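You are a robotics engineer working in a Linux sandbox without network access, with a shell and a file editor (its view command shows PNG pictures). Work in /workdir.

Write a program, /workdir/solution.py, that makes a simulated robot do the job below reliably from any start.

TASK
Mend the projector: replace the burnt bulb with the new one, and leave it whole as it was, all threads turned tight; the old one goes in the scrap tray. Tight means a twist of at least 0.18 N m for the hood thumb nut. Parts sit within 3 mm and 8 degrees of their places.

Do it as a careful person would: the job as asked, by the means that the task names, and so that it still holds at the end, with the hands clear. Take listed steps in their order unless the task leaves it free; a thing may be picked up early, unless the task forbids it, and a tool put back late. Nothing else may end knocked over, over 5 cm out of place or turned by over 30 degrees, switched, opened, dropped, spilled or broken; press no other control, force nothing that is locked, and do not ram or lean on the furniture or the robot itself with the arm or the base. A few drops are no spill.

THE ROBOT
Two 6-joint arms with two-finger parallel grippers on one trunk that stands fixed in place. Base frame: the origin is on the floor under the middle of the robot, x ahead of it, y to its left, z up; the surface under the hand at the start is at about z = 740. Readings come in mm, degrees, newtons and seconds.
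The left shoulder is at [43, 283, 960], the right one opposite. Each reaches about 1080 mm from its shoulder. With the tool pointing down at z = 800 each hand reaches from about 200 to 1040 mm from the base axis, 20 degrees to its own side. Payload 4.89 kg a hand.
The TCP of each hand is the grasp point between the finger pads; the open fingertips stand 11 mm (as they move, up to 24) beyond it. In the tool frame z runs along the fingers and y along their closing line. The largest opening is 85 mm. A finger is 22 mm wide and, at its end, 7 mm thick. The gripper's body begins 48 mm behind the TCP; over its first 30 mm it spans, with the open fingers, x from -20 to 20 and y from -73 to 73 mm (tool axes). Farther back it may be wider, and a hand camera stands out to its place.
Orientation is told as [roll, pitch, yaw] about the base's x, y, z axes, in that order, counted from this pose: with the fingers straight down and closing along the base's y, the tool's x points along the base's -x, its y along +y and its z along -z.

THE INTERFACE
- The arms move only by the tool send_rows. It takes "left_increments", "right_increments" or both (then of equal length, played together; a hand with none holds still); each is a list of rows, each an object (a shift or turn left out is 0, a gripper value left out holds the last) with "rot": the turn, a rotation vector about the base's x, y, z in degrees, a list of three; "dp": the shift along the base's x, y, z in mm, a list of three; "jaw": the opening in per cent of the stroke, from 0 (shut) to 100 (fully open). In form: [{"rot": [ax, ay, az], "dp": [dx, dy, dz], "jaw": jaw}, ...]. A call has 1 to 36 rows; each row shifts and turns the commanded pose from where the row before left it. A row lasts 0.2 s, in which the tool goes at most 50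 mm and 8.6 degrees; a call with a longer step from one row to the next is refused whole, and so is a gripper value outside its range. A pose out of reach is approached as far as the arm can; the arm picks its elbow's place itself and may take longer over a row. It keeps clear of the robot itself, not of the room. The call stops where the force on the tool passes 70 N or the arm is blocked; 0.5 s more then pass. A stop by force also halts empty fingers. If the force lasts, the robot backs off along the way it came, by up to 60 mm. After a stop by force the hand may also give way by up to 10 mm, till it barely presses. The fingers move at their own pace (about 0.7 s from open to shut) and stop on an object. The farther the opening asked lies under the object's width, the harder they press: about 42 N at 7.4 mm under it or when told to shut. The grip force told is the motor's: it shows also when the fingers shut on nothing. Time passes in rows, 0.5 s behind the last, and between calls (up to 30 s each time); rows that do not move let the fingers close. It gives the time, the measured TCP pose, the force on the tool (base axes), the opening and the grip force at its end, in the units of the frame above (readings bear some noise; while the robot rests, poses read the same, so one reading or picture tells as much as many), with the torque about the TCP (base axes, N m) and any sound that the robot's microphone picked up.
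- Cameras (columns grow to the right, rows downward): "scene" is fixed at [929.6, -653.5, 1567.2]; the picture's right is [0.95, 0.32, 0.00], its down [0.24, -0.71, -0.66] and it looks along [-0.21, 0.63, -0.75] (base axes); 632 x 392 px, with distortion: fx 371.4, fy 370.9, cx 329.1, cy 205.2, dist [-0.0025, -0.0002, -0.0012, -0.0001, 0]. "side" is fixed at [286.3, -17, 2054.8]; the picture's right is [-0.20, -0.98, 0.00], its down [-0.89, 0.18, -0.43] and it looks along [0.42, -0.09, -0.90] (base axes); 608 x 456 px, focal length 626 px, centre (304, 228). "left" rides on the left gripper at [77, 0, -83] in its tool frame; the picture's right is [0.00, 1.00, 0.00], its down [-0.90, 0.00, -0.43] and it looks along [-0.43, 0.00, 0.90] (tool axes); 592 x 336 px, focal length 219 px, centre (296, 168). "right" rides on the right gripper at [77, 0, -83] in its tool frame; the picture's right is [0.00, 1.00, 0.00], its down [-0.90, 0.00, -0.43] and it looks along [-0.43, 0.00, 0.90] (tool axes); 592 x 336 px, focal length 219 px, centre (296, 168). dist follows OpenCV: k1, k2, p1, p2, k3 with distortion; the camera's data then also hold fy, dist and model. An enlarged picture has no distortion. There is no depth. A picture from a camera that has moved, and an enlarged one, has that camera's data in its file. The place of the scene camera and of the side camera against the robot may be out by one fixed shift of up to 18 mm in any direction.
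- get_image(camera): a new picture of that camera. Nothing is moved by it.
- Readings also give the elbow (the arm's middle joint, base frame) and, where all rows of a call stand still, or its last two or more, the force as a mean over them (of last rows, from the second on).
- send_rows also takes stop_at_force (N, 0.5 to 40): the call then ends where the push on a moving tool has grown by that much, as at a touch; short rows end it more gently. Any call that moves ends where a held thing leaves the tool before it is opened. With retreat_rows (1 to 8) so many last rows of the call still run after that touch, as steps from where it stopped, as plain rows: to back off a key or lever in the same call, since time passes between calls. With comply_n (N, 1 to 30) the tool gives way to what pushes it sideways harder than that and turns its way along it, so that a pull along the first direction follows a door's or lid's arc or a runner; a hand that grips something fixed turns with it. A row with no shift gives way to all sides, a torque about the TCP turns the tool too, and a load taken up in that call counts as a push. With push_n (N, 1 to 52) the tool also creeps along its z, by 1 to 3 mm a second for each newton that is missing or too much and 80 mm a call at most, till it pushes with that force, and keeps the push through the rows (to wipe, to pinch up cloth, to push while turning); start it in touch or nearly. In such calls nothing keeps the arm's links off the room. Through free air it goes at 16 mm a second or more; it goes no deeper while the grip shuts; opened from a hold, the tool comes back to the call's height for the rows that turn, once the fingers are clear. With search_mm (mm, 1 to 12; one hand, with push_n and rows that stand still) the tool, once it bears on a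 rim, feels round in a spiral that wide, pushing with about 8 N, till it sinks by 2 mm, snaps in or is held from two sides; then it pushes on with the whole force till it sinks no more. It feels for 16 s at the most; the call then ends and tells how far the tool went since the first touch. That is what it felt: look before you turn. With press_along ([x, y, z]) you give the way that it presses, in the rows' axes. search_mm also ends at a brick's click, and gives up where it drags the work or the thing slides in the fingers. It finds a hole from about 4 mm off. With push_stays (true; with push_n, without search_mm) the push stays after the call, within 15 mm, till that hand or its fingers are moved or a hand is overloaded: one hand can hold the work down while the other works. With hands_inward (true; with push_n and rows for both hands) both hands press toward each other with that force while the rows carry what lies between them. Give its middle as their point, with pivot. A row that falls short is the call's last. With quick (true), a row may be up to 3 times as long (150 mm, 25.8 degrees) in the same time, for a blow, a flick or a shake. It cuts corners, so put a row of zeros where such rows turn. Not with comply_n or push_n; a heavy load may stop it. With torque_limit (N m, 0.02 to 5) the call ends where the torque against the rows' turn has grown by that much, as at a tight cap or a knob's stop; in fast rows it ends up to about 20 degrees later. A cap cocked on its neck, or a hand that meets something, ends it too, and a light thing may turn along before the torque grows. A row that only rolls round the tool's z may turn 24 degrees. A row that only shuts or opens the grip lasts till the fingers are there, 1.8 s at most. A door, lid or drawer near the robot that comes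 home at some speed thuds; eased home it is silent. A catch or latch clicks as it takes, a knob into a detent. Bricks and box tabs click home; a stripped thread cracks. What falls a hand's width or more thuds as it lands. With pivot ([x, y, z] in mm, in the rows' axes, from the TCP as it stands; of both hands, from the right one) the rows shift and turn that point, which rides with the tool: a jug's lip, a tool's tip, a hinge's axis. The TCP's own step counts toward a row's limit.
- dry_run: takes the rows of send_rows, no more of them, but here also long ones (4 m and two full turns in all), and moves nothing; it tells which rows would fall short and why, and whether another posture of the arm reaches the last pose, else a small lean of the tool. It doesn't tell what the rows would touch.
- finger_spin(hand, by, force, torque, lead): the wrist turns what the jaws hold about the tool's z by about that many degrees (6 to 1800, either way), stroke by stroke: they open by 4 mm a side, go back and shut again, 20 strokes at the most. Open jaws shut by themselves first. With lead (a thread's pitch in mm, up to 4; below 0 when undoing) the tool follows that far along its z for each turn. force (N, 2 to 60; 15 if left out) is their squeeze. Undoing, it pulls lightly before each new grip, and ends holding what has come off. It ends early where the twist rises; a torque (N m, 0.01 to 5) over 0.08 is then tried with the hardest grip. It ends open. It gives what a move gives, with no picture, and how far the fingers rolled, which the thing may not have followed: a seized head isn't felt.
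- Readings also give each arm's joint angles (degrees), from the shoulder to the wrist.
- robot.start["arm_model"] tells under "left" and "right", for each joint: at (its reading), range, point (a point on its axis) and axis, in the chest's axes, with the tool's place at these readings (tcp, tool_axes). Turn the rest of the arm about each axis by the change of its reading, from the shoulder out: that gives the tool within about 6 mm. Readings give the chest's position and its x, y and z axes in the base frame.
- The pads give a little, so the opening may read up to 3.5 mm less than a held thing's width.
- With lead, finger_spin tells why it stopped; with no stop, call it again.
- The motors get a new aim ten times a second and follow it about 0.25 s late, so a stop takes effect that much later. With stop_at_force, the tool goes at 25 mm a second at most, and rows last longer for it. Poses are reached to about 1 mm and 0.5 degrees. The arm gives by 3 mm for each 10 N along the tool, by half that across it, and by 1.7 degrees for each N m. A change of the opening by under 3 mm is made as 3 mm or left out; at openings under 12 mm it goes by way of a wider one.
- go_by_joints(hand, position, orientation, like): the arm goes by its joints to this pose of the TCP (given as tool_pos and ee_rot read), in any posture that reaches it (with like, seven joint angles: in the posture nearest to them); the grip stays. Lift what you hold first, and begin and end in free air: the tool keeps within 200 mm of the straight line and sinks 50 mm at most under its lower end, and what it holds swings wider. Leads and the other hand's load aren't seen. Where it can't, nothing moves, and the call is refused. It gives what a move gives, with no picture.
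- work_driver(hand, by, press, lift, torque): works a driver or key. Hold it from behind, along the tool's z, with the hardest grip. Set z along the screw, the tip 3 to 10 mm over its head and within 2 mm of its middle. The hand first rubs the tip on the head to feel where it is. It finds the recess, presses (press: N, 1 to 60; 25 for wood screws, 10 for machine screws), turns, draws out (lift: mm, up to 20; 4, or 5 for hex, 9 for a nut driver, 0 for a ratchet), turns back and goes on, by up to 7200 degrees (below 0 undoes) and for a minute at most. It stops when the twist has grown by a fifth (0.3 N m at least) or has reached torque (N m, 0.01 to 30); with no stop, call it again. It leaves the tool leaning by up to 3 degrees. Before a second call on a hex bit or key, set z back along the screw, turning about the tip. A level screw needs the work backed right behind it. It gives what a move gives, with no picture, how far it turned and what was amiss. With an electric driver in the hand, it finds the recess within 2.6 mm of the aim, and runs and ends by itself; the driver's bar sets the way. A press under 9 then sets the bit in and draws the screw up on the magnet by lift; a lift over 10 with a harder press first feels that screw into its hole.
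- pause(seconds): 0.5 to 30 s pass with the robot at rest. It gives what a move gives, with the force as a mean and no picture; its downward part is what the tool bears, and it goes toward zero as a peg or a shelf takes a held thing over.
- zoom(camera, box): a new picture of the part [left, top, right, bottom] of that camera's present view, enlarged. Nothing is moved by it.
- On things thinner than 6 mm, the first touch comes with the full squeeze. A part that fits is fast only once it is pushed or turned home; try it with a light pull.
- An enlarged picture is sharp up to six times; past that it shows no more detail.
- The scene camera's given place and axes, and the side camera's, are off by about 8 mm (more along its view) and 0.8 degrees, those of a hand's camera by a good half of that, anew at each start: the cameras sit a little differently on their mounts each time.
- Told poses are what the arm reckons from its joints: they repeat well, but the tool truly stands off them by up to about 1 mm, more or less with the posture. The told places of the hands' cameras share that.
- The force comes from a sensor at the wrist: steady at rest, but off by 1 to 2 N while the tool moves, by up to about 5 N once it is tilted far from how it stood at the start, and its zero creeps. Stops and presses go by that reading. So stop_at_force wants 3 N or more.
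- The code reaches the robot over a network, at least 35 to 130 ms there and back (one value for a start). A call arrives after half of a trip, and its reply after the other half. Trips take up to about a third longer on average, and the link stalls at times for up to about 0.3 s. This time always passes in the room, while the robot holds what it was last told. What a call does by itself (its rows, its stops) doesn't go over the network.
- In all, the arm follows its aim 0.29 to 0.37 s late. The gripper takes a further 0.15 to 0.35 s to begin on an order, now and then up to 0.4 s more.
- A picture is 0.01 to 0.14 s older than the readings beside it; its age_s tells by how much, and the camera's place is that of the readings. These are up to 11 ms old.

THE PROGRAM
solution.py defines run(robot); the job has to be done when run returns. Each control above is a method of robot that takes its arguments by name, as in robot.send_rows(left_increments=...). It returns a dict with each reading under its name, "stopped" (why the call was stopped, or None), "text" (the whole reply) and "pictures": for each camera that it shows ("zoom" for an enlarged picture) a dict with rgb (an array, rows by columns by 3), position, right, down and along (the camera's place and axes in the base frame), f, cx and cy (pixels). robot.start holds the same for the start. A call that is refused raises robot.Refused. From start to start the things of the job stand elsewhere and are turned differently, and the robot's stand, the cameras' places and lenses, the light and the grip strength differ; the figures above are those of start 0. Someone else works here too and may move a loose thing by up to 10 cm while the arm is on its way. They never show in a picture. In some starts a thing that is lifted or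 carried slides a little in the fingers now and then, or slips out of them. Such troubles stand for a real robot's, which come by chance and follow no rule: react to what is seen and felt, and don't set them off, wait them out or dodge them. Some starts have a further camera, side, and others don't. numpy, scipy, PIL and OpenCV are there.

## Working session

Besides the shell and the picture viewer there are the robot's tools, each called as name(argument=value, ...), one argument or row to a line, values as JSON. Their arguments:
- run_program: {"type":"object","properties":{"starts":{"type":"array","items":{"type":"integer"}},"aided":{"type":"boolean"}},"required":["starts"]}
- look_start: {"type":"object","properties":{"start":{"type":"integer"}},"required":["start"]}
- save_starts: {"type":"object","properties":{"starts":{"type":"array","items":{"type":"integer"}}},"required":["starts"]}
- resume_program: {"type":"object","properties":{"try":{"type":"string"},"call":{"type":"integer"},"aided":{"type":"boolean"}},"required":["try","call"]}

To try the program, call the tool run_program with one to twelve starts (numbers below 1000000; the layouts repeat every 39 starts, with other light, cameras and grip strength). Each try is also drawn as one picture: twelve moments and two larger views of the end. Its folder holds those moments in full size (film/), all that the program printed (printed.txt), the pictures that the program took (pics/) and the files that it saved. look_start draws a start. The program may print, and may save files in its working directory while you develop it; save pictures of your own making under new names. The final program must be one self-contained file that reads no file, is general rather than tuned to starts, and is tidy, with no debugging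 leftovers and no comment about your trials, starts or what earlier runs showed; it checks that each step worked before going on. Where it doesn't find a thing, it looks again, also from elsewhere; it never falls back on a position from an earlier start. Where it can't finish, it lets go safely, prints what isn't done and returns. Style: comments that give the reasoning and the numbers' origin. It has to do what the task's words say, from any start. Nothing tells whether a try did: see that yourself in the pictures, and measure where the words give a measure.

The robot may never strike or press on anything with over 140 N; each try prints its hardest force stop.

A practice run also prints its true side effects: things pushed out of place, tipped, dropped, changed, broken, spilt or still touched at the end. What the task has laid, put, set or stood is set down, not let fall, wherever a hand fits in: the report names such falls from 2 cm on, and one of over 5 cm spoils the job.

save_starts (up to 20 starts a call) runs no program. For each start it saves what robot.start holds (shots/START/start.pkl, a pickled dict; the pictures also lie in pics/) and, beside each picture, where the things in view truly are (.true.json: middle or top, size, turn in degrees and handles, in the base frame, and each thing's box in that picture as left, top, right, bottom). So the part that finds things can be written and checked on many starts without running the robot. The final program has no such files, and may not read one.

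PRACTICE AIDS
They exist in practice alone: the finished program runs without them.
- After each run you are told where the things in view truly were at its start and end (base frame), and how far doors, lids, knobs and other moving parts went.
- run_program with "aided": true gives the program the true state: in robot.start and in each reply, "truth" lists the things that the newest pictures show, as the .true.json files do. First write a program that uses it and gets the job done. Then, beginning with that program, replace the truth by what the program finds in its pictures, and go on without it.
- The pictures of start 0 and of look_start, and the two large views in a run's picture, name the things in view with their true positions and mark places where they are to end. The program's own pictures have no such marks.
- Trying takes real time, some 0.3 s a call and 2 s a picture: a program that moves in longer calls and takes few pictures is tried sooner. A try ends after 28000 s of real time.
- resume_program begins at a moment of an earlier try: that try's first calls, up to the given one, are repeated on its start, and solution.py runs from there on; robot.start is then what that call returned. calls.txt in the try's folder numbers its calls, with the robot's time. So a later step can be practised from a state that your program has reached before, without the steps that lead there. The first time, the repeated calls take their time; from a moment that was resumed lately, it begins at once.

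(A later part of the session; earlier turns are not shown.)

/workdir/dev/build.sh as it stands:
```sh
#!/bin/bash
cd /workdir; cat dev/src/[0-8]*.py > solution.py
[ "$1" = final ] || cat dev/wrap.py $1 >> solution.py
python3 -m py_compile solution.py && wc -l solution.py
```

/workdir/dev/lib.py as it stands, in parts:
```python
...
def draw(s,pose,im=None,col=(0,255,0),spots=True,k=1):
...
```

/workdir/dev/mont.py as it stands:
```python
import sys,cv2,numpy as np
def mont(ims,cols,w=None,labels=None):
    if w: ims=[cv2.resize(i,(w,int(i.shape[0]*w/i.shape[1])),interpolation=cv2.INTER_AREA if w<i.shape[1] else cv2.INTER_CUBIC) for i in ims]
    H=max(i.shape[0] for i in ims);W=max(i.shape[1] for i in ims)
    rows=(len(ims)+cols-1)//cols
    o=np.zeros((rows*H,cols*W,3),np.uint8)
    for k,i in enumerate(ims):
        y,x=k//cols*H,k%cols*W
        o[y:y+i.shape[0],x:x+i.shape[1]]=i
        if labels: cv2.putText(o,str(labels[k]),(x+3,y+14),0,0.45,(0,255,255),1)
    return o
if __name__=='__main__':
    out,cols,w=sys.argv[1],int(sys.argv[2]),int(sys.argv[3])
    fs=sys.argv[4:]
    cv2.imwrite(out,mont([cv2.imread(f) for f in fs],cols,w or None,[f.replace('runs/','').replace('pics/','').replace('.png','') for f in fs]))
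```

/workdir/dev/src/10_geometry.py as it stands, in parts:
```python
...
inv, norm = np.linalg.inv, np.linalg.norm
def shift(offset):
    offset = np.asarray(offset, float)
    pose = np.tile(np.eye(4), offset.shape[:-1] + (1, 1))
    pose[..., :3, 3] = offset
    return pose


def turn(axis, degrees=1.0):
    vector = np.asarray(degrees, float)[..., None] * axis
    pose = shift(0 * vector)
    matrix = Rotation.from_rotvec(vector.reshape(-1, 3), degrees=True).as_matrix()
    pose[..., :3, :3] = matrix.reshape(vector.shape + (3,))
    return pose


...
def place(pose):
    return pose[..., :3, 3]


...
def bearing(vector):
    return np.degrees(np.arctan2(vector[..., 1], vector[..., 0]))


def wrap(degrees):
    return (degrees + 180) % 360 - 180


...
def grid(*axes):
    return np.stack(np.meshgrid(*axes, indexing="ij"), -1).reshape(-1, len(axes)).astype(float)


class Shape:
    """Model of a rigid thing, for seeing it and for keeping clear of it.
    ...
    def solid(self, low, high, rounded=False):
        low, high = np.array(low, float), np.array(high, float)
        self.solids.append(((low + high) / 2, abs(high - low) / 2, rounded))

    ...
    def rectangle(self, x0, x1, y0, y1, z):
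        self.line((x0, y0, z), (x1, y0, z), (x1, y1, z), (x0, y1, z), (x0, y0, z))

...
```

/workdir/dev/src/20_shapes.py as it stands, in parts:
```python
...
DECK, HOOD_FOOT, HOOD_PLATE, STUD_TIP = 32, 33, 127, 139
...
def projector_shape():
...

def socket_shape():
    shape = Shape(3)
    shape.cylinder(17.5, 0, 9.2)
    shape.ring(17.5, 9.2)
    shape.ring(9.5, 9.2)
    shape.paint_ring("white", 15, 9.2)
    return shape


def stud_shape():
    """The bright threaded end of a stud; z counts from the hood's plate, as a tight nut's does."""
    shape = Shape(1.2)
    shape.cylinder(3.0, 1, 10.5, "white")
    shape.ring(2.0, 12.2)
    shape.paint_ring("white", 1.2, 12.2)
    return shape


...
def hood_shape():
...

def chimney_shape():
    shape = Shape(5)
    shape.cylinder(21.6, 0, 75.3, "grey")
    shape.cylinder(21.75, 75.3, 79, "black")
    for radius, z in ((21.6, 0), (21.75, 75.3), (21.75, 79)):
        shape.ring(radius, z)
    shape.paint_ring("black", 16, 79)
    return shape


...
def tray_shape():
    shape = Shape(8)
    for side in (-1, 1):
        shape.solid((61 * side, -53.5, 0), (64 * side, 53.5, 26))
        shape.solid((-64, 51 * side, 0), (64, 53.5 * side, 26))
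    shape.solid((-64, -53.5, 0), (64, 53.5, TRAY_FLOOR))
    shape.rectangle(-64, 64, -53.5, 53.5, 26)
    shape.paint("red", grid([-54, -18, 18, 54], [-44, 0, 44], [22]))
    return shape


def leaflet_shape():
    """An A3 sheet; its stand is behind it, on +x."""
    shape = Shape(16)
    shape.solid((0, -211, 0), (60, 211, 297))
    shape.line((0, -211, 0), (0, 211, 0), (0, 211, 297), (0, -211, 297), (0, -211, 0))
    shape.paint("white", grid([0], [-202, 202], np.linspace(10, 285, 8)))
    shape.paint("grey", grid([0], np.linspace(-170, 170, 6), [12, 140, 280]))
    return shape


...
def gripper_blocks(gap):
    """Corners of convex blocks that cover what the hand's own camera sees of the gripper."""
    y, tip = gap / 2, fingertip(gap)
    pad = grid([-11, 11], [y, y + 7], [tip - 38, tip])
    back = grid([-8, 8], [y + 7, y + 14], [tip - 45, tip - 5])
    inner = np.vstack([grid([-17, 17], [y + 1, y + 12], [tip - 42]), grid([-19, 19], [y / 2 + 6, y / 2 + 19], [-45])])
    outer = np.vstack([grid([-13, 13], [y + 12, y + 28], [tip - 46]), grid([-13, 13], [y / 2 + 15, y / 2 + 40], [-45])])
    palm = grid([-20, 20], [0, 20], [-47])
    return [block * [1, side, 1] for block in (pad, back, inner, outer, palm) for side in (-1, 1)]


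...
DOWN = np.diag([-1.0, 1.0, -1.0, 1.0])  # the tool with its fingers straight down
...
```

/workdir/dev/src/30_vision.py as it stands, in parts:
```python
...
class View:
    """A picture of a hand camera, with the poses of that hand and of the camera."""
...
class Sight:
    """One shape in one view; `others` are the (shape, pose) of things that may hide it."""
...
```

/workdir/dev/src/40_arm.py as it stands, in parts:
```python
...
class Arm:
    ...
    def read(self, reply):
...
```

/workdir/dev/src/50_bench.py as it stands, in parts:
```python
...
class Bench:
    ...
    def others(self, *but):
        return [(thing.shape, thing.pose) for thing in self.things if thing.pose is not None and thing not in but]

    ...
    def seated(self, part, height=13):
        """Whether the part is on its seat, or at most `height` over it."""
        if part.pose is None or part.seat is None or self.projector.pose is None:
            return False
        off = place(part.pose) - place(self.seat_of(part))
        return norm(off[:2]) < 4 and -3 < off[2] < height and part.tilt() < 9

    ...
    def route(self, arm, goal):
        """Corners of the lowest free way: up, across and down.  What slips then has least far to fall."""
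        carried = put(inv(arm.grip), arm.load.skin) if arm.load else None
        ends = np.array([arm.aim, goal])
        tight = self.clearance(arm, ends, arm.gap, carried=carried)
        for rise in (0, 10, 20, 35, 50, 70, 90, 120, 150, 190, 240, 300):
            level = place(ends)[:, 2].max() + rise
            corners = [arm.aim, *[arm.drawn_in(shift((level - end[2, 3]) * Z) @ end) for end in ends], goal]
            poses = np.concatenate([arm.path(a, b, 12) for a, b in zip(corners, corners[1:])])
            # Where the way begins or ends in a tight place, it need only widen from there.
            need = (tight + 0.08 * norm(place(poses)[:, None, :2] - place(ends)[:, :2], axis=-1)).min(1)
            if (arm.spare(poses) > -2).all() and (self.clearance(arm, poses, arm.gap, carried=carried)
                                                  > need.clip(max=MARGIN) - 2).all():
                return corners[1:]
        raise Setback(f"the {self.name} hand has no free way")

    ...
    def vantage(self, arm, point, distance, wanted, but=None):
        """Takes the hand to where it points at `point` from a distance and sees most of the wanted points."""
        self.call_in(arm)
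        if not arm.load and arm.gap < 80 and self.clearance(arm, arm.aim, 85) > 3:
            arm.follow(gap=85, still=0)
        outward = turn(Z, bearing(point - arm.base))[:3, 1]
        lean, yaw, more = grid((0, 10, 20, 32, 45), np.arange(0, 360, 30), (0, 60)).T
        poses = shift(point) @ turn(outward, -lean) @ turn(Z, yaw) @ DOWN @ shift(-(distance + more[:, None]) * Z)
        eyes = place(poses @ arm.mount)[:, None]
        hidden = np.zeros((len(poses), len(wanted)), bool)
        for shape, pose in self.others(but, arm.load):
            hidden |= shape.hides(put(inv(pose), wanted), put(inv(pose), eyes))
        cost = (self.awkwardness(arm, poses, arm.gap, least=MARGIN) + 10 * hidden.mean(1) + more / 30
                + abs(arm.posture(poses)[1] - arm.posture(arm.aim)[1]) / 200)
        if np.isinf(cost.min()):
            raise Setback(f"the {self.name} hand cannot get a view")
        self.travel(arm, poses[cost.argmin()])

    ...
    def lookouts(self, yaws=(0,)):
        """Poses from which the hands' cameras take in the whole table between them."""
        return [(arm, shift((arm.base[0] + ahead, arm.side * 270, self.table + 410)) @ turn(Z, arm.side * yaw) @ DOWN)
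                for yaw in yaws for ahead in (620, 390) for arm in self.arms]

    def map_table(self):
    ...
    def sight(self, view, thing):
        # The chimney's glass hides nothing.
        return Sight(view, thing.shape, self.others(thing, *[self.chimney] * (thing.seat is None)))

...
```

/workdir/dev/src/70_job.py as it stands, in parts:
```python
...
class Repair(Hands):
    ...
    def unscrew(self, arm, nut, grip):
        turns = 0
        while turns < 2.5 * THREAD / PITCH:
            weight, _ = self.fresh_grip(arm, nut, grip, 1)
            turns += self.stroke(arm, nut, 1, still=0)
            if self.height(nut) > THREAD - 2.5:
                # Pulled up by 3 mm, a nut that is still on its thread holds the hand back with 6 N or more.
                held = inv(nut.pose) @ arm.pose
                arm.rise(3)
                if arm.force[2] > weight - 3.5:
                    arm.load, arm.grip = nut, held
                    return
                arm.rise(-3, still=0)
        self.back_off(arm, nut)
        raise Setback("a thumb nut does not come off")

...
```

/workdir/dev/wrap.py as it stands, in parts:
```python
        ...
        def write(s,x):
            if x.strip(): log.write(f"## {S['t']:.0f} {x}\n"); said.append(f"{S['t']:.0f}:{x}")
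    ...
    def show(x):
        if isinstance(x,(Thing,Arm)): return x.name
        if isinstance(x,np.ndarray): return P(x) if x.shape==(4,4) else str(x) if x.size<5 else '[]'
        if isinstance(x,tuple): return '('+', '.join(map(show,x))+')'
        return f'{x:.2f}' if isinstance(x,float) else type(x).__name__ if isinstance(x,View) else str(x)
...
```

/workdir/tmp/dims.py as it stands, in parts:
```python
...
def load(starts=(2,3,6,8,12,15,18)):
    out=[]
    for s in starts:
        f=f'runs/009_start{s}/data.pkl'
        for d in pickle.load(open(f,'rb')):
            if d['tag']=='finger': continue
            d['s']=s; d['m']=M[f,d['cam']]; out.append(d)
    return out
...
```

```bash
cd /workdir && cut -c1-190 runs/011_start2/log.txt | head -190
```

```text
    0 > survey
    2  . 1 l 4  [ 646.9  371.6 1149.9] [0. 0. 0.] F [-0.5 -0.5 -1.2] Tz -0.01 g 85.2  
    3  . 2 l 5  [ 679.8  270.1 1149.3] [0. 0. 0.] F [-0.2 -0.7 -0.8] Tz 0.01 g 85.2  
    5  . 4 r 4  [ 593.4 -185.6 1149.9] [0. 0. 0.] F [ 0.3 -0.1  0. ] Tz 0.0 g 85.2  
    7  . 5 r 5  [ 679.7 -270.5 1149.8] [0. 0. 0.] F [ 0.  -0.1 -0.2] Tz -0.02 g 85.2  
    9  . 7 l 8  [ 450.2  269.8 1149.4] [0. 0. 0.] F [0.2 0.2 0.1] Tz -0.01 g 85.2  
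   12  . 9 r 8  [ 450.  -270.1 1149.4] [0. 0. 0.] F [ 0.5 -0.1 -0.3] Tz -0.01 g 85.2  
   12  > park right
   14   . 11 r 9  [ 389.7 -559.8 1150.2] [0. 0. 0.] F [ 0.  -0.2 -0.1] Tz 0.0 g 85.2  
   16   . 12 r 4  [ 390.  -559.5 1069.8] [0. 0. 0.] F [ 0.4 -0.2  0.2] Tz 0.0 g 85.2  
   18  . 13 l 4  [ 445.6  311.1 1149.4] [ -0.2   0.  -15.5] F [-0.1 -0.9 -0.5] Tz 0.0 g 85.2  
   20  . 14 l 8  [446.2 310.9 910.2] [  0.1   0.  -16. ] F [ 0.3 -0.3 -0.7] Tz 0.01 g 85.2  
   22  . 15 l 3  [446.1 310.9 910.2] [  0.1   0.  -16. ] F [ 0.3 -0.1 -0.4] Tz 0.01 g 45.3  
   22  mount [ 0.6 -0.7  0.8 -0.1  0.5 -0.1]
   24  . 17 l 3  [446.1 310.9 910.2] [  0.1   0.  -16. ] F [ 0.4 -0.2 -0.6] Tz 0.01 g 10.5  
   24  mount [ 0.6 -0.8  0.7 -0.1  0.5 -0.1]
   26  . 19 l 3  [446.1 310.9 910.2] [  0.1   0.  -16. ] F [ 0.4 -0.4 -0.6] Tz 0.01 g 85.2  
   26  mount [ 0.5 -0.4  0.7  0.   0.5 -0.1]
   26  > park left
   29   . 22 l 6  [ 445.8  310.9 1070. ] [  0.1   0.  -16. ] F [-0.2 -0.1 -0.8] Tz -0.01 g 85.2  
   31   . 23 l 8  [ 390.1  560.5 1069.4] [-0.2  0.2  0.1] F [ 0.  -1.1 -0.4] Tz -0.02 g 85.2  
   34  . 24 r 9  [ 440.8 -265.6 1070. ] [ 0.2 -0.1 22. ] F [ 0.3 -0.7 -0.2] Tz -0.01 g 85.2  
   36  . 25 r 6  [ 441.3 -266.   909.5] [ 0.2 -0.1 22. ] F [ 0.1 -0.1 -0.3] Tz 0.0 g 85.2  
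   38  . 26 r 3  [ 441.3 -266.   909.6] [ 0.2 -0.1 22. ] F [ 0.1 -0.1 -0.3] Tz 0.0 g 45.3  
   38  mount [ 2.   2.1 -5.  -0.1 -0.6 -0.2]
   40  . 28 r 3  [ 441.3 -266.   909.6] [ 0.2 -0.1 22. ] F [-0.1  0.1 -0.2] Tz 0.0 g 10.5  
   40  mount [ 2.   1.9 -5.1 -0.2 -0.6 -0.2]
   42  . 30 r 3  [ 441.1 -265.7  909.6] [ 0.2 -0.1 22. ] F [ 0.3  0.1 -0.1] Tz 0.01 g 85.2  
   42  mount [ 2.1  2.2 -5.2 -0.  -0.7 -0.2]
   42  > seek projector leaflet scrap tray
   45   . 33 l 4  [ 389.6  560.  1149.8] [-0.2  0.1  0.1] F [-0.4 -0.6 -0.1] Tz -0.01 g 85.2  
   48   . 34 l 12  [ 679.8  269.7 1150.1] [ 0.1 -0.2  0.1] F [-0.2 -0.1 -0.3] Tz 0.0 g 85.2  
   48     locate 36 [20.  20.   0.   0.   0.   5.1] -> [ 1.2 -3.4  0.  -0.   0.  -0.7] e0.37 c0.95
   48    < inspect projector False [827.5 155.  740. ] tilt0 b-1 err [-3.1  3.   0. ] truetilt 0 cpu0.1
   48     locate 37 [20.  20.   0.   0.   0.   5.1] -> [ 0.6 -3.6  0.  -0.   0.  -1.2] e0.43 c1.00
   48    < inspect projector False [827.5 155.  740. ] tilt0 b-0 err [-3.  3.  0.] truetilt 0 cpu0.1
   48   < spot projector None None true [([830.0, 90.0, 809.0], 0)] cpu1.1
   48     locate 38 [32.  32.   0.   0.   0.   6.9] -> [ 0.3 -2.7 -0.   0.   0.  -1. ] e0.38 c0.94
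   48    < inspect leaflet False [1259.3   46.6  740. ] tilt29 b-131  cpu0.1
   48     locate 39 [32.  32.   0.   0.   0.   6.9] -> [-1.4 35.4 -0.   0.   0.   1.5] e0.61 c0.81
   48    < inspect leaflet True [1210.5  185.7  740. ] tilt29 b-97  cpu0.1
   48   < spot leaflet None [1210.5  185.7  740. ] tilt29 b-97  cpu0.8
   48     locate 40 [16.  16.   0.   0.   0.  10.9] -> [-0.8 -1.8  0.   0.   0.   1.5] e0.57 c0.99
   48    < inspect scrap tray True [ 858.2 -274.8  740. ] tilt0 b-60 err [ 0.2 -2.8 -1. ] truetilt 0 cpu0.1
   48   < spot scrap tray None [ 858.2 -274.8  740. ] tilt0 b-60 err [ 0.2 -2.8 -1. ] truetilt 0 cpu0.3
   53   . 41 r 8  [ 440.8 -265.8 1149.8] [ 0.  0. 22.] F [ 0.3 -0.6 -0.6] Tz -0.02 g 85.2  
   56   . 42 r 8  [ 680.  -269.6 1149.8] [-0.2  0.3  0.2] F [ 0.1 -0.5 -0.3] Tz -0.03 g 85.2  
   56     locate 44 [20.  20.   0.   0.   0.   5.1] -> [ 1.5  2.2 -0.  -0.  -0.  -0.9] e0.49 c0.95
   56    < inspect projector False [827.5 151.2 740. ] tilt0 b-0 err [-3.  -0.7  0. ] truetilt 0 cpu0.1
   56     locate 45 [20.  20.   0.   0.   0.   5.1] -> [ 0.6  0.   0.  -0.  -0.   1. ] e0.56 c0.91
   56    < inspect projector True [831.8 153.8 740. ] tilt0 b-1 err [1.2 1.8 0. ] truetilt 0 cpu0.1
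   56   < spot projector None [831.8 153.8 740. ] tilt0 b-1 err [1.2 1.8 0. ] truetilt 0 cpu1.1
   56  > seek new bulb
   56     locate 47 [ 8.   8.   0.   0.   0.  13.6] -> [ 1.6 -0.7  0.   0.   0.  -1.3] e0.87 c0.97
   56    < inspect new bulb True [634.6   9.5 752.5] tilt90 b9 err [-1.8 -0.5  0.5] truetilt 90 cpu0.2
   56   < spot new bulb None [634.6   9.5 752.5] tilt90 b9 err [-1.8 -0.5  0.5] truetilt 90 cpu3.3
   56  > vantage left [831.8 153.8 890.5] 70 []
   56   > park right
   64    . 48 r 12  [ 389.5 -559.9 1149.9] [-0.1  0.1 -0.2] F [ 0.5 -0.2 -0.5] Tz -0.02 g 85.2  
   65    . 49 r 4  [ 390.2 -560.4 1070.1] [-0.1  0.1 -0.2] F [ 0.  -0.1 -0.3] Tz 0.0 g 85.2  
   67   . 50 l 6  [ 812.9  160.3 1150. ] [ 0.1 -0.2  0.1] F [-0.3 -0.8  0.1] Tz 0.0 g 85.2  
   69   . 51 l 7  [831.7 153.7 960.6] [ 0.1 -0.2  0.1] F [ 0.5 -0.8  0.5] Tz 0.0 g 85.2  
   69   locate 52 [15. 15. 16.  0.  0.  8.] -> [-0.7  2.8 -0.4  0.  -0.   0.5] e0.97 c1.00
   69  < inspect hood True [829.8 151.7 772.6] tilt0 b-0 err [-0.2 -0.3  0.1] truetilt 0 cpu1.6
   69  > gauge
   69   > vantage left [831.8 153.8 886.6] 70 []
   69    > park right
   72    . 53 l 3  [832.  153.7 956.5] [ 0.1 -0.2  0.1] F [ 0.2 -0.7 -0.3] Tz -0.01 g 85.2  
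   72    locate 54 [15.  15.   0.   0.   0.   3.8] -> [-0.8  2.8 -0.  -0.   0.   0.5] e0.76 c0.89
   72   < inspect projector True [829.9 151.7 739.6] tilt0 b-0 err [-0.2 -0.3 -0.4] truetilt 0 cpu0.2
   72   locate 55 [5. 5. 0. 0. 0. 0.] -> [ 0.4 -0.1  0.  -0.   0.   0. ] e0.98 c0.84
   72   locate 56 [5. 5. 0. 0. 0. 0.] -> [ 0.5  0.3  0.   0.  -0.   0. ] e0.96 c0.84
   72 > set_aside thumb nut
   72  <plan thumb nut left grip0 -> [830.  330.  739.6] tilt0 b8 cpu0.2
   72  > take left thumb nut [ 0.   0.  27.1] tilt180 b180
   72   > park right
   75   . 57 l 4  [854.6 206.  956.9] [-0.1  0.2  0.1] F [-0.8 -1.1 -0.1] Tz 0.0 g 85.2  
   76   . 58 l 3  [854.6 205.6 945.3] [-0.1  0.2  0.1] F [-0.4 -0.9 -0.7] Tz 0.0 g 85.2  
   78   . 59 l 3  [854.6 205.6 945.4] [-0.1  0.2  0.1] F [-0.4 -1.  -0.6] Tz 0.01 g 35.6  
   78    locate 60 [15. 15.  0.  0.  0.  0.] -> [-0.1  0.1  0.   0.   0.  -0. ] e0.99 c0.67
   78   < inspect thumb nut True [854.3 206.  866.6] tilt0 b-0 err [ 0.3 -0.  -0.4] truetilt 0 cpu0.3
   79   . 61 l 1  [853.8 206.3 945.3] [-0.1  0.2  0.1] F [-0.6 -0.6 -0.3] Tz 0.02 g 35.6  
   83   . 62 l 13 {'stop_at_force': 5} [853.8 206.  893.4] [-0.1  0.2  0.1] F [ 0.3 -0.8  0.7] Tz 0.01 g 35.6  
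   83    locate 63 [4. 4. 0. 0. 0. 0.] -> [-0.   0.1  0.   0.  -0.  -0. ] e1.00 c0.97
   83   < inspect thumb nut True [854.4 205.9 866.6] tilt0 b-0 err [ 0.4 -0.1 -0.4] truetilt 0 cpu0.1
   83   > unscrew left thumb nut [ 0.   0.  27.1] tilt180 b180
   84    . 64 l 2  [853.8 206.  893.5] [-0.1  0.2  0.1] F [ 0.4 -0.8  0.6] Tz 0.01 g 35.6  
   87    . 65 l 10  [854.1 206.1 893.5] [   0.    -0.2 -170. ] F [-0.1 -0.9 -0.1] Tz -0.01 g 35.6  
   89    . 66 l 3  [854.1 206.  893.6] [   0.1   -0.2 -169.8] F [ 0.1 -1.1  0.1] Tz 0.02 g 25.7  
   93    . 67 l 15  [854.1 206.  894.6] [  0.2  -0.1 155.6] F [-0.4 -0.1  0.7] Tz -0.03 g 25.1  
   94    . 68 l 2  [854.1 206.  894.6] [  0.2  -0.1 155.7] F [-0.1 -0.3  0.9] Tz 0.0 g 36.0  
   99    . 69 l 17  [854.7 206.  895. ] [   0.     0.1 -170.3] F [ 0.5 -0.6 -0.3] Tz 0.0 g 36.0  
  101    . 70 l 3  [854.6 206.1 895.1] [   0.     0.1 -170.3] F [-0.1  0.1 -0.2] Tz 0.01 g 25.1  
  104    . 71 l 15  [854.6 205.9 896. ] [  0.1   0.1 155.6] F [-0.1 -0.2 -0.6] Tz -0.04 g 25.1  
  106    . 72 l 2  [854.6 205.8 896.1] [  0.1   0.1 155.6] F [ 0.2 -0.4 -0.6] Tz -0.01 g 36.0  
  110    . 73 l 17  [854.4 205.7 896.1] [   0.1   -0.2 -170. ] F [0.  0.  0.2] Tz -0.01 g 36.0  
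  112    . 74 l 3  [854.4 206.1 896.2] [   0.    -0.2 -170. ] F [ 0.5  0.5 -0.1] Tz -0.01 g 25.7  
  116    . 75 l 15  [854.4 206.  897.1] [  0.1   0.  155.8] F [-0.2 -0.5 -1.8] Tz -0.02 g 25.7  
  117    . 76 l 2  [854.6 205.7 897.8] [  0.1   0.  155.9] F [ 0.2 -0.9 -0.3] Tz -0.01 g 35.3  
  122    . 77 l 17  [854.5 205.5 897.8] [  -0.1   -0.2 -170.2] F [-0.4 -0.5  0. ] Tz -0.01 g 35.3  
  123    . 78 l 3  [854.4 205.8 897.9] [  -0.1   -0.2 -170.2] F [-0.6  0.8  0.2] Tz -0.02 g 25.7  
  127    . 79 l 15  [854.2 205.7 898.9] [  0.    0.  155.9] F [-0.4  0.1  0. ] Tz -0.03 g 25.7  
  128    . 80 l 2  [855.1 206.5 897.9] [  0.    0.  155.9] F [ 0.3 -0.8  0. ] Tz -0.01 g 35.6  
  133    . 81 l 17  [854.5 205.8 897.9] [  -0.3   -0.2 -170.3] F [ 0.2 -0.1 -0.3] Tz -0.01 g 35.6  
  134    . 82 l 3  [854.5 206.1 898. ] [   0.1    0.  -170.3] F [-0.3  0.9  0.3] Tz 0.0 g 26.0  
  138    . 83 l 15  [854.7 205.6 898.9] [  0.2   0.1 156. ] F [ 1.7 -3.3 -2. ] Tz -0.03 g 26.0  
  139    . 84 l 3  [854.7 205.6 898.9] [  0.1   0.1 155.9] F [-0.5 -0.4 -8.2] Tz 0.04 g 26.0  
  140    . 85 l 1  [854.7 205.6 898.9] [  0.1   0.1 155.9] F [-1.2 -0.2 -4. ] Tz 0.03 g 26.0  
  142    . 86 l 2  [854.6 206.5 899.3] [  0.1   0.1 155.9] F [-0.1 -0.3  0.1] Tz 0.0 g 35.6  
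  146    . 87 l 17  [854.4 206.3 899.1] [  -0.2   -0.1 -170. ] F [ 0.  -0.3  0.9] Tz 0.0 g 35.6  
  148    . 88 l 3  [854.2 206.1 899.1] [  -0.1   -0.1 -170. ] F [ 0.2 -2.1  0.6] Tz 0.0 g 26.0  
  152    . 89 l 15  [854.1 205.9 899.7] [  0.    0.1 156. ] F [ 2.2 -3.2 -0.1] Tz -0.03 g 26.0  
  153    . 90 l 3  [854.2 205.9 899.7] [  0.    0.  155.8] F [-0.2 -1.1 -7.8] Tz 0.02 g 26.0  
  154    . 91 l 1  [854.2 205.9 899.7] [  0.    0.  155.8] F [-1.  -1.  -3.8] Tz 0.01 g 26.0  
  156    . 92 l 2  [854.2 205.9 899.7] [  0.    0.  155.8] F [ 0.2 -0.6  0.4] Tz 0.0 g 35.6  
  161    . 93 l 17  [854.5 206.5 899.8] [  -0.2   -0.1 -170. ] F [ 0.1 -0.7  0.2] Tz 0.0 g 35.6  
  163    . 94 l 3  [854.5 206.  899.9] [  -0.2   -0.1 -170. ] F [ 0.2 -0.7  0. ] Tz -0.02 g 25.7  
  167    . 95 l 15  [854.2 206.3 901.3] [  0.   0. 156.] F [-0.2 -0.9 -0.7] Tz -0.01 g 25.7  
  168    . 96 l 3  [854.2 206.1 904.3] [  0.    0.1 155.9] F [ 0.2 -0.5 -0.8] Tz -0.01 g 25.7  
  170   . 97 l 5 {'stop_at_force': 15} [854.6 206.  918.2] [  0.    0.  155.9] F [-0.1 -0.5 -1. ] Tz -0.02 g 25.7  
  170    locate 98 [6.  1.4 9.  0.  0.  0. ] -> [-0.7 -0.3 -1.3 -0.  -0.  -0. ] e1.00 c0.90
  170    locate 98 [ 9.   1.4 12.   1.  20.   1. ] -> [-0.7 -0.3 -1.3 -0.  -0.1 -0. ] e1.00 c0.90
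  170   < measure_grip thumb nut None [854.3 206.2 891.2] tilt0 b-0 err [0.3 0.2 0.2] truetilt 0 cpu0.2
  170  > set_down left [830.  330.  739.6] tilt0 b8
  172   . 99 l 7  [830.1 330.1 917.8] [  0.    0.  164.2] F [-0.3 -0.3 -0.6] Tz 0.0 g 25.7  
  174   . 100 l 7  [829.9 330.9 787.1] [  0.    0.  164.2] F [-0.5 -0.4 -0.2] Tz 0.02 g 25.7  
  174    locate 101 [6.  1.4 9.  0.  0.  0. ] -> [-0.  0.  0. -0. -0.  0.] e0.99 c0.95
  174    locate 101 [ 9.   1.4 12.   1.  20.   1. ] -> [-0.1  0.   0.1 -0.2 -0.2 -0. ] e0.99 c0.95
  174   < measure_grip thumb nut None [829.6 331.  760. ] tilt0 b8 err [-0.4  0.   0. ] truetilt 0 cpu0.2
  176   . 102 l 3  [830.7 330.  787. ] [  0.    0.  164.2] F [-0.2 -0.3 -0.7] Tz 0.0 g 25.7  
  178   . 103 l 6 {'stop_at_force': 4.5} [830.9 329.9 775. ] [  0.    0.  164.2] F [-0.3 -0.3 -0.8] Tz 0.01 g 25.7  
  180   . 104 l 13 {'stop_at_force': 3.5} [830.6 330.3 767.3] [  0.    0.  164.2] F [ 0.1 -0.2  0.9] Tz 0.02 g 25.7 stopped in row 10 (left hand): the force on the tool changed by as much as
  182   . 105 l 3  [830.6 330.3 767.3] [  0.    0.  164.2] F [-0.1 -0.1  0.4] Tz 0.01 g 35.6  
  184   . 106 l 7  [830.4 330.2 819.2] [  0.    0.  164.2] F [-0.6 -0.3  0.3] Tz -0.01 g 35.6  
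  184    locate 107 [15. 15.  0.  0.  0.  0.] -> [ 0.4  0.4  0.  -0.   0.  -0. ] e0.96 c1.00
  184   < inspect thumb nut True [830.4 330.4 739.6] tilt0 b8 err [ 0.4 -0.6 -0.4] truetilt 0 cpu0.3
  184 > set_aside thumb nut
  184  <plan thumb nut left grip0 -> [680.  120.  739.6] tilt0 b4 cpu0.2
  184  > take left thumb nut [ 0.   0.  27.1] tilt180 b165
  184   > park right
  187   . 108 l 5  [830.4 330.1 945.4] [  0.    0.  164.2] F [-0.1 -0.3 -0.5] Tz -0.01 g 35.6  
  192   . 109 l 24  [806.   97.1 945.4] [ -0.1   0.1 -14.9] F [-0.6 -0.1  0.4] Tz 0.0 g 35.6  
  194   . 110 l 3  [806.   97.2 945.4] [ -0.1   0.1 -14.8] F [-0.5 -0.4  0.5] Tz 0.0 g 35.6  
  194    locate 111 [15. 15.  0.  0.  0.  0.] -> [-0.4 -0.2  0.   0.   0.  -0. ] e0.97 c0.76
  194   < inspect thumb nut True [805.9  98.1 866.6] tilt0 b-0 err [-0.1  0.1 -0.4] truetilt 0 cpu0.3
  195   . 112 l 1  [806.   97.1 945.4] [ -0.1   0.1 -14.8] F [-0.6 -0.2  0.6] Tz 0.0 g 35.6  
  198   . 113 l 13 {'stop_at_force': 5} [806.   97.5 893.1] [ -0.1   0.1 -14.8] F [-0.1 -0.8  0.5] Tz 0.01 g 35.6  
  198    locate 114 [4. 4. 0. 0. 0. 0.] -> [ 0.1  0.8  0.   0.  -0.  -0. ] e0.98 c0.93
  198   < inspect thumb nut True [806.7  97.9 866.6] tilt0 b-0 err [ 0.7 -0.1 -0.4] truetilt 0 cpu0.2
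  198   > unscrew left thumb nut [ 0.   0.  27.1] tilt180 b165
  200    . 115 l 2  [806.7  97.9 893.1] [ -0.1   0.1 -14.8] F [ 0.6 -0.2  0.3] Tz -0.01 g 35.6  
  202    . 116 l 10  [806.8  98.  893.2] [  -0.2   -0.1 -177.1] F [ 0.2 -0.8  0.4] Tz 0.01 g 35.6  
  204    . 117 l 3  [807.3  98.  893.4] [  -0.2    0.  -177. ] F [3.  1.1 0.7] Tz 0.06 g 26.0  
  208    . 118 l 15  [806.6  97.8 894.3] [ -0.1   0.1 148.9] F [ 0.4  0.5 -1.2] Tz -0.02 g 25.1  
  210    . 119 l 2  [806.4  97.7 895.3] [ -0.1   0.1 149. ] F [ 0.  -0.2 -0.2] Tz 0.0 g 36.0  
  214    . 120 l 17  [806.4  97.8 895.7] [   0.1   -0.2 -177. ] F [-0.1 -0.4  0.2] Tz 0.01 g 36.0  
  216    . 121 l 3  [806.4  98.  895.8] [   0.1   -0.2 -177. ] F [-2.6  1.7  0.5] Tz 0.0 g 25.1  
  220    . 122 l 15  [806.2  97.9 896.6] [  0.1  -0.1 148.8] F [-0.2  0.  -0.4] Tz -0.02 g 25.1  
  222    . 123 l 2  [806.3  97.9 896.6] [  0.1  -0.1 148.8] F [-0.1 -0.3 -0.3] Tz 0.0 g 36.0  
  226    . 124 l 17  [806.6  97.4 896.5] [   0.1    0.  -176.8] F [-0.1 -0.3  0.2] Tz 0.01 g 36.0  
  228    . 125 l 3  [806.5  98.1 896.6] [   0.    -0.1 -176.8] F [-1.1  2.1  0.5] Tz 0.0 g 25.7  
  231    . 126 l 15  [806.3  97.8 897.6] [  0.1   0.2 149. ] F [-0.4 -0.6  0.9] Tz -0.03 g 25.7  
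  233    . 127 l 2  [806.3  97.8 897.6] [  0.1   0.2 149. ] F [ 0.  -0.9 -0.1] Tz -0.01 g 35.6  
  237    . 128 l 17  [806.6  97.8 897.5] [  -0.2    0.  -177.1] F [-0.3 -0.4  1. ] Tz 0.01 g 35.6  
  239    . 129 l 3  [806.6  97.9 897.6] [  -0.2    0.  -177. ] F [-0.8  0.2  0.8] Tz 0.02 g 26.0  
  243    . 130 l 15  [806.7  97.7 898.1] [  0.1   0.  148.8] F [-0.3 -0.7  0.7] Tz -0.03 g 26.0  
  244    . 131 l 2  [806.8  97.7 898.2] [  0.1   0.  148.8] F [ 0.5 -0.8  0.6] Tz -0.01 g 35.6  
  248    . 132 l 17  [806.9  97.5 897.3] [  -0.1   -0.2 -177. ] F [ 0.1 -0.6  0.6] Tz 0.01 g 35.6  
  250    . 133 l 3  [806.9  97.9 897.5] [  -0.1   -0.1 -177. ] F [-0.2  1.1  0.6] Tz 0.0 g 26.0  
  254    . 134 l 15  [806.7  97.6 898.4] [  0.    0.1 149. ] F [-0.3 -1.6 -2. ] Tz -0.02 g 26.0  
  256    . 135 l 3  [806.7  97.6 898.4] [  0.    0.1 148.9] F [-0.3 -1.3 -9.9] Tz 0.01 g 26.0  
  256    . 136 l 1  [806.7  97.6 898.4] [  0.    0.1 148.9] F [-1.5 -0.8 -3.5] Tz 0.01 g 26.0  
  258    . 137 l 2  [806.9  97.6 899.5] [  0.    0.1 148.9] F [-0.1 -0.6  0.5] Tz 0.0 g 35.6  
  262    . 138 l 17  [807.4  97.6 899.3] [   0.    -0.2 -177. ] F [ 0.1 -1.  -0.3] Tz 0.01 g 35.6  
  264    . 139 l 3  [807.4  98.  899.5] [  -0.1   -0.2 -177. ] F [-0.7 -1.   0. ] Tz -0.01 g 26.0  
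  268    . 140 l 15  [806.7  97.4 900.3] [  0.    0.1 148.9] F [-1.  -1.   0.4] Tz -0.03 g 25.7  
  270    . 141 l 3  [806.7  97.4 900.3] [  0.    0.  148.9] F [-1.6 -1.1 -7.5] Tz 0.01 g 25.7  
  271    . 142 l 1  [806.7  97.4 900.3] [  0.    0.  148.9] F [-2.2 -0.8 -1.3] Tz 0.02 g 25.7  
  272    . 143 l 2  [806.5  98.4 899.4] [  0.    0.  148.9] F [-0.7 -1.   0.6] Tz 0.0 g 35.6  
  276    . 144 l 17  [806.8  98.4 899.7] [   0.    -0.1 -177. ] F [-0.5 -0.8  0.3] Tz 0.0 g 35.6  
  279    . 145 l 3  [806.9  98.1 899.8] [   0.    -0.1 -176.9] F [-0.6 -0.6  0.6] Tz 0.01 g 25.7  
  283    . 146 l 15  [806.7  97.6 900.9] [  0.3   0.1 149.2] F [-0.2 -0.4 -0.4] Tz 0.01 g 25.7  
  284    . 147 l 3  [807.1  97.8 903.7] [  0.3   0.1 149.1] F [ 0.  -1.   0.1] Tz 0.0 g 25.7  
  286   . 148 l 5 {'stop_at_force': 15} [806.7  97.9 918.4] [  0.3   0.1 149.1] F [-0.3 -0.5 -0.7] Tz -0.01 g 25.7  
  286    locate 149 [6.  1.4 9.  0.  0.  0. ] -> [-0.4  0.3 -0.9 -0.  -0.  -0. ] e1.00 c0.97
  286    locate 149 [ 9.   1.4 12.   1.  20.   1. ] -> [-0.5  0.3 -0.8 -0.  -0.1 -0. ] e1.00 c0.97
  286   < measure_grip thumb nut None [806.2  98.2 891.4] tilt0 b-0 err [0.2 0.2 0.4] truetilt 0 cpu0.2
  286  > set_down left [680.  120.  739.6] tilt0 b4
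Traceback (most recent call last):
  File "solution.py", line 1597, in run
```

```bash
cd /workdir && cat > dev/recs.py <<'EOF'
exec(open('/workdir/dev/lib.py').read())
class FakeRobot:
    class Refused(Exception): pass
    def __init__(s,start): s.start=start
def load_run(path):
    D=pickle.load(open(path+'/data.pkl','rb')); job=Repair(FakeRobot(D['start'])); job.bare=D['bare']; job.inland=D['inland']; return D,job
def view_of(r):
    rgb=cv2.imdecode(r['jpg'],1); return View(dict(r['pic'],rgb=rgb),r['hand'],r['mount'],r['gap'],r['white'])
def set_state(job,r):
    for t,p in zip(job.things,r['poses']): t.pose=p
    job.table=r['table']; job.cells[:,2]=r['table']
def thing_of(job,r,l):
    c=[t for t in job.things if t.shape.step==l['step']]
    if not c: return None
    n=[t for t in c if t.name==r['thing']] or c
    return min(n,key=lambda t:1e6 if t.pose is None else norm(place(t.pose)-place(l['pose'])))
def sight_of(job,r,l,v):
    t=thing_of(job,r,l)
    if t is None: return Sight(v,stud_shape())
    return Sight(v,t.shape) if r['ctx'] in('measure_grip','gauge') else job.sight(v,t)
EOF
cat > dev/show.py <<'EOF'
exec(open('/workdir/dev/recs.py').read())
path=glob.glob('/workdir/runs/'+sys.argv[1]+'*')[0] if not sys.argv[1].startswith('runs') else sys.argv[1]
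D,job=load_run(path); ims=[]
for no in map(int,sys.argv[2:]):
    for r in D['rec']:
        if r['no']!=no: continue
        v=view_of(r); set_state(job,r); im=np.ascontiguousarray(cv2.imdecode(r['jpg'],1)[...,::-1])
        txt=f"{no} {r['ctx']} {r['thing']}"
        for l,col in zip(r['loc'],[(0,255,0),(255,0,255),(0,255,255),(255,255,255)]):
            draw(sight_of(job,r,l,v),l['found'][0],im,col); txt+=f" e{l['found'][1]:.2f}c{l['found'][2]:.2f}"
        cs=cv2.findContours(v.covered.astype('u1'),cv2.RETR_LIST,cv2.CHAIN_APPROX_SIMPLE)[0]; cv2.drawContours(im,cs,-1,(255,128,0),1)
        cv2.putText(im,txt,(4,14),0,.45,(0,0,0),3); cv2.putText(im,txt,(4,14),0,.45,(255,255,255),1); ims.append(cv2.resize(im,(592,336)) if im.shape[:2]!=(336,592) else im)
n=2 if len(ims)<=4 else 3
while len(ims)%n: ims.append(0*ims[0])
cv2.imwrite('/workdir/tmp/show.png',np.vstack([np.hstack(ims[i:i+n]) for i in range(0,len(ims),n)]))
EOF
python3 dev/show.py runs/011_start2 35 36 38 39 40 45 52 54 63
```

```text
(no output)
```

View /workdir/tmp/show.png

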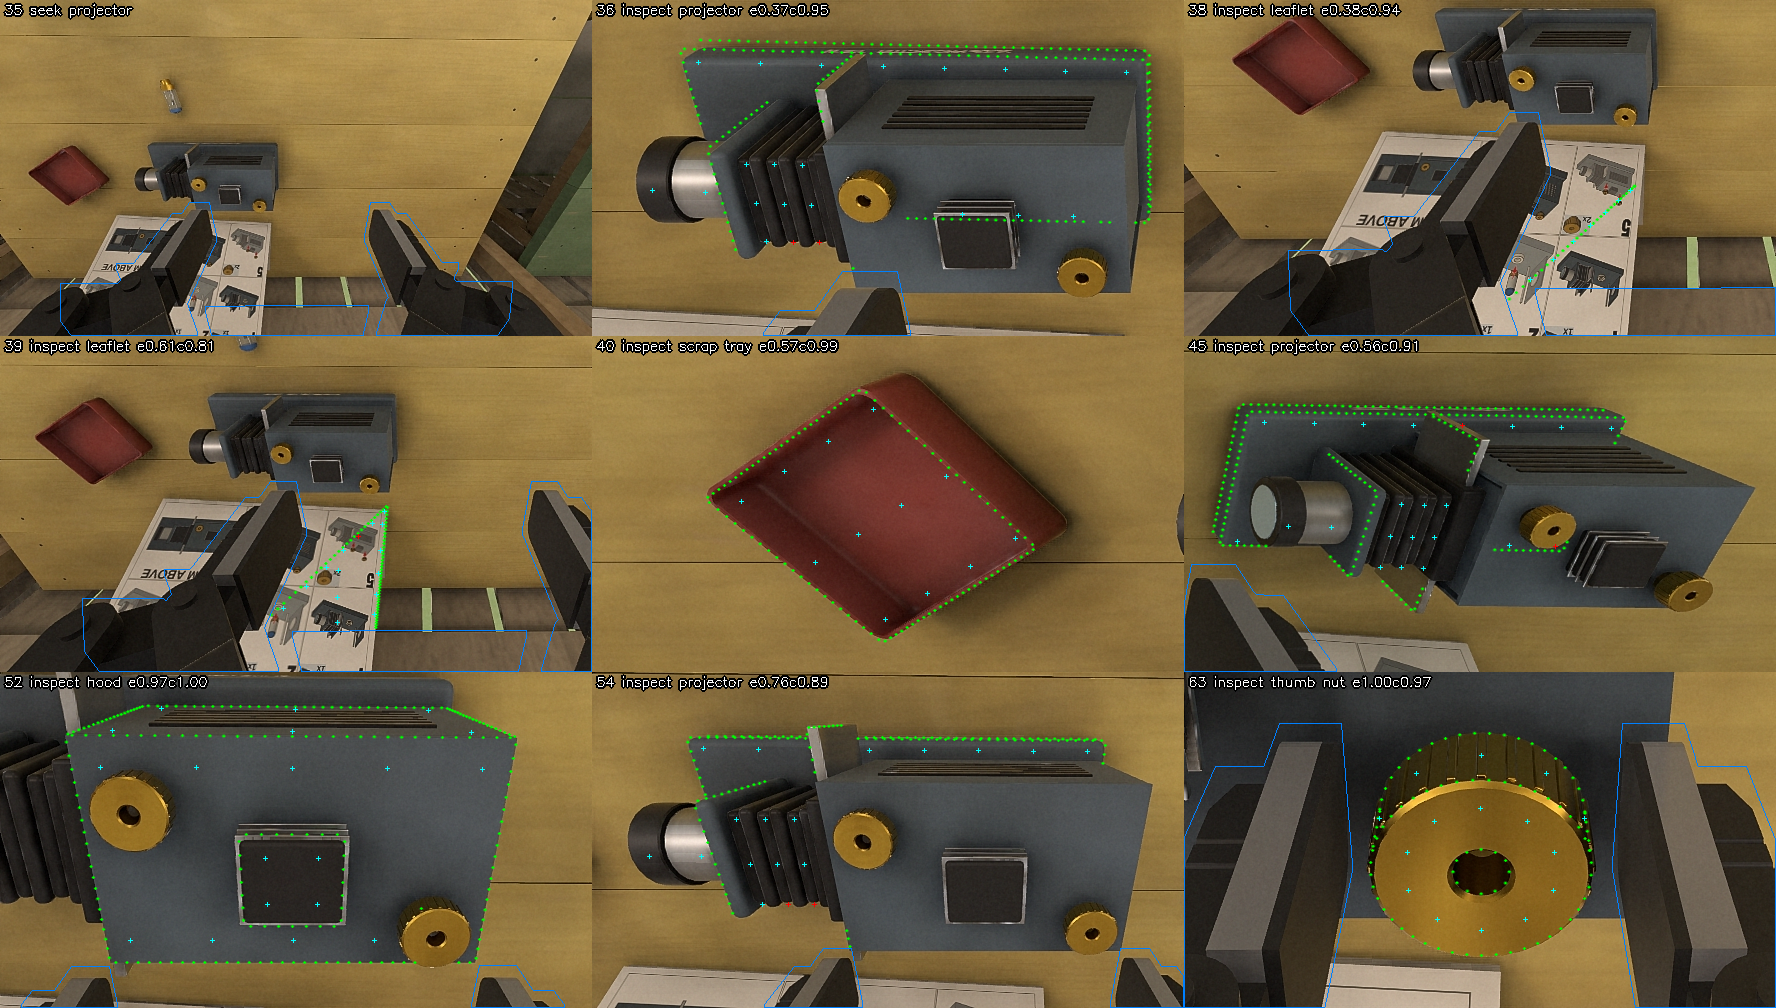

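```bash
cd /workdir && cat > dev/ed.py <<'EOF'
import glob
def sub(old,new,count=1):
    hits=[f for f in glob.glob('/workdir/dev/src/*.py')+['/workdir/dev/wrap.py'] if old in open(f).read()]
    assert len(hits)==1,(hits,old)
    s=open(hits[0]).read(); assert s.count(old)==count,(s.count(old),old)
    open(hits[0],'w').write(s.replace(old,new))
def swap(start,end,new):
    """replace from `start` up to (not including) `end`"""
    hits=[f for f in glob.glob('/workdir/dev/src/*.py') if start in open(f).read()]
    assert len(hits)==1,(hits,start)
    s=open(hits[0]).read(); i=s.index(start); j=s.index(end,i+1) if end else len(s)
    open(hits[0],'w').write(s[:i]+new+s[j:])
EOF
python3 - <<'EOF'
exec(open('/workdir/dev/ed.py').read())
sub('the {self.name} hand has no free way','the {arm.name} hand has no free way')
sub('the {self.name} hand cannot get a view','the {arm.name} hand cannot get a view')
swap('def socket_shape','def stud_shape','')
sub('''def chimney_shape''','''def closed_projector_shape():
    shape, hood = projector_shape(), hood_shape()
    shape.solids += [(middle + HOOD_FOOT * Z, half, rounded) for middle, half, rounded in hood.solids]
    shape.edges = np.vstack([shape.edges, hood.edges + HOOD_FOOT * np.eye(6)[2]])
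    shape.spots = np.vstack([shape.spots, hood.spots + HOOD_FOOT * np.eye(4)[2]])
    return shape


def chimney_shape''')
sub('''    """An A3 sheet; its stand is behind it, on +x."""
    shape = Shape(16)
    shape.solid((0, -211, 0), (60, 211, 297))''','''    """An A3 sheet that leans on a stand."""
    shape = Shape(16)
    shape.solid((0, -211, 0), (0.2, 211, 297))''')
sub('''    shape.rectangle(-64, 64, -53.5, 53.5, 26)
''','''    shape.rectangle(-64, 64, -53.5, 53.5, 26)
    shape.rectangle(-64, 64, -53.5, 53.5, 3)
''')
sub('''grid([-13, 13], [y / 2 + 15, y / 2 + 40], [-45])])''','''grid([-15, 15], [y / 2 + 15, y / 2 + 55], [-45])])''')
sub('''        # The chimney's glass hides nothing.
''','''        if thing is self.projector and (self.hood.pose is None or self.seated(self.hood)):
            return Sight(view, closed_projector_shape(), self.others(thing, self.hood))
        # The chimney's glass hides nothing.
''')
sub('''        return [(arm, shift((arm.base[0] + ahead, arm.side * 270, self.table + 410)) @ turn(Z, arm.side * yaw) @ DOWN)
                for yaw in yaws for ahead in (620, 390) for arm in self.arms]''','''        return [(arm, shift((arm.base[0] + ahead, arm.side * 270, self.table + 410))
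                 @ turn(Z, arm.side * (yaw - 1.5 * lean)) @ turn(Y, -lean) @ DOWN)
                for yaw in yaws for ahead, lean in ((620, 14), (390, 0)) for arm in self.arms]''')
sub('''                held = inv(nut.pose) @ arm.pose
''','''                held = inv(shift(place(nut.pose)) @ turn(Z, bearing((arm.pose @ inv(grip))[:3, 0]))) @ arm.pose
''')
EOF
dev/build.sh
```

```text
1605 solution.py
```

run_program(
  starts=[2,5,11],
  aided=true,
)

```text
start 2: the program ran to its end; ended at 438 s after 198 calls; force stops 0; side effects: none; picture: runs/012_start2/film.png
truly, at the start (base frame, mm): lamp hood middle [830.0, 152.0, 830.0], turned -90.0 degrees; new bulb middle [670.0, 15.0, 752.0], turned 66.0 degrees; hood thumb nut middle [854.0, 206.0, 876.0], turned -90.0 degrees; hood thumb nut middle [806.0, 98.0, 876.0], turned -90.0 degrees; scrap tray top [858.0, -272.0, 744.0], turned -61.0 degrees; scrap tray middle [858.0, -272.0, 754.0], turned -61.0 degrees
truly, at the end (base frame, mm): lamp hood middle [831.0, 152.0, 831.0], turned -90.0 degrees; new bulb middle [670.0, 15.0, 752.0], turned 66.0 degrees; hood thumb nut middle [830.0, 330.0, 749.0], turned -118.0 degrees; hood thumb nut middle [670.0, 120.0, 749.0], turned -139.0 degrees; scrap tray top [858.0, -272.0, 744.0], turned -61.0 degrees
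414:!the left hand has no free way. | 414:!the left hand has no free way. | 414:!the left hand has no free way. | 414:!the left hand has no free way. | 414:!the left hand has no free way. | 414:!the left hand has no free way. | 414:!the left hand has no free way. | 438:Not done, not in its final place: burnt bulb, new bulb, chimney, hood, thumb nut, thumb nut.

start 5: the program ran to its end; ended at 966 s after 500 calls; force stops 0; side effects: none; picture: runs/012_start5/film.png
truly, at the start (base frame, mm): lamp hood middle [830.0, 102.0, 830.0], turned -90.0 degrees; new bulb middle [693.0, 38.0, 752.0], turned -135.0 degrees; hood thumb nut middle [854.0, 156.0, 876.0], turned -90.0 degrees; hood thumb nut middle [806.0, 48.0, 876.0], turned -90.0 degrees; scrap tray top [836.0, -230.0, 744.0], turned -118.0 degrees; projector body middle [830.0, 40.0, 809.0], turned -90.0 degrees
truly, at the end (base frame, mm): lamp chimney middle [830.0, 102.0, 812.0], turned -90.0 degrees; lamp hood middle [830.0, 102.0, 830.0], turned -90.0 degrees; new bulb middle [830.0, 102.0, 806.0], turned 50.0 degrees; hood thumb nut middle [853.0, 156.0, 876.0], turned 12.0 degrees; hood thumb nut middle [806.0, 48.0, 876.0], turned 23.0 degrees; burnt bulb middle [835.0, -227.0, 757.0], turned 76.0 degrees; scrap tray top [836.0, -230.0, 744.0], turned -118.0 degrees
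449:!the burnt bulb is not where it was. | 497:!the new bulb is not where it was. | 820:T 0.29 N m. | 956:T 0.32 N m. | 966:OK

start 11: the program ran to its end; ended at 742 s after 386 calls; force stops 0; side effects: none; picture: runs/012_start11/film.png
truly, at the start (base frame, mm): lamp hood middle [780.0, 52.0, 830.0], turned -90.0 degrees; new bulb middle [895.0, -237.0, 752.0], turned 11.0 degrees; hood thumb nut middle [804.0, 106.0, 876.0], turned -90.0 degrees; hood thumb nut middle [756.0, -2.0, 876.0], turned -90.0 degrees; scrap tray top [772.0, -370.0, 744.0], turned -68.0 degrees; scrap tray middle [772.0, -370.0, 754.0], turned -68.0 degrees; projector body middle [780.0, -10.0, 809.0], turned -90.0 degrees
truly, at the end (base frame, mm): lamp chimney middle [590.0, -140.0, 780.0], turned -137.0 degrees; lamp hood middle [550.0, 209.0, 797.0], turned -98.0 degrees; new bulb middle [895.0, -237.0, 752.0], turned 11.0 degrees; hood thumb nut middle [800.0, 231.0, 749.0], turned -117.0 degrees; hood thumb nut middle [620.0, 0.0, 749.0], turned -131.0 degrees; burnt bulb middle [499.0, 20.0, 774.0], turned -132.0 degrees; scrap tray top [772.0, -370.0, 744.0], turned -68.0 degrees
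311:!the hood slipped out of the fingers. | 345:!the hood slipped out of the fingers. | 602:!the burnt bulb needs another grip. | 663:!the burnt bulb is not between the fingers. | 672:!the burnt bulb needs another grip. | 695:!the burnt bulb is not between the fingers. | 712:!the burnt bulb is not between the fingers. | 728:!the burnt bulb is not between the fingers. | 732:!the burnt bulb is not where it was. | 742:Not done, not in its final place: burnt bulb, new bulb, chimney, hood, thumb nut, thumb nut.
```

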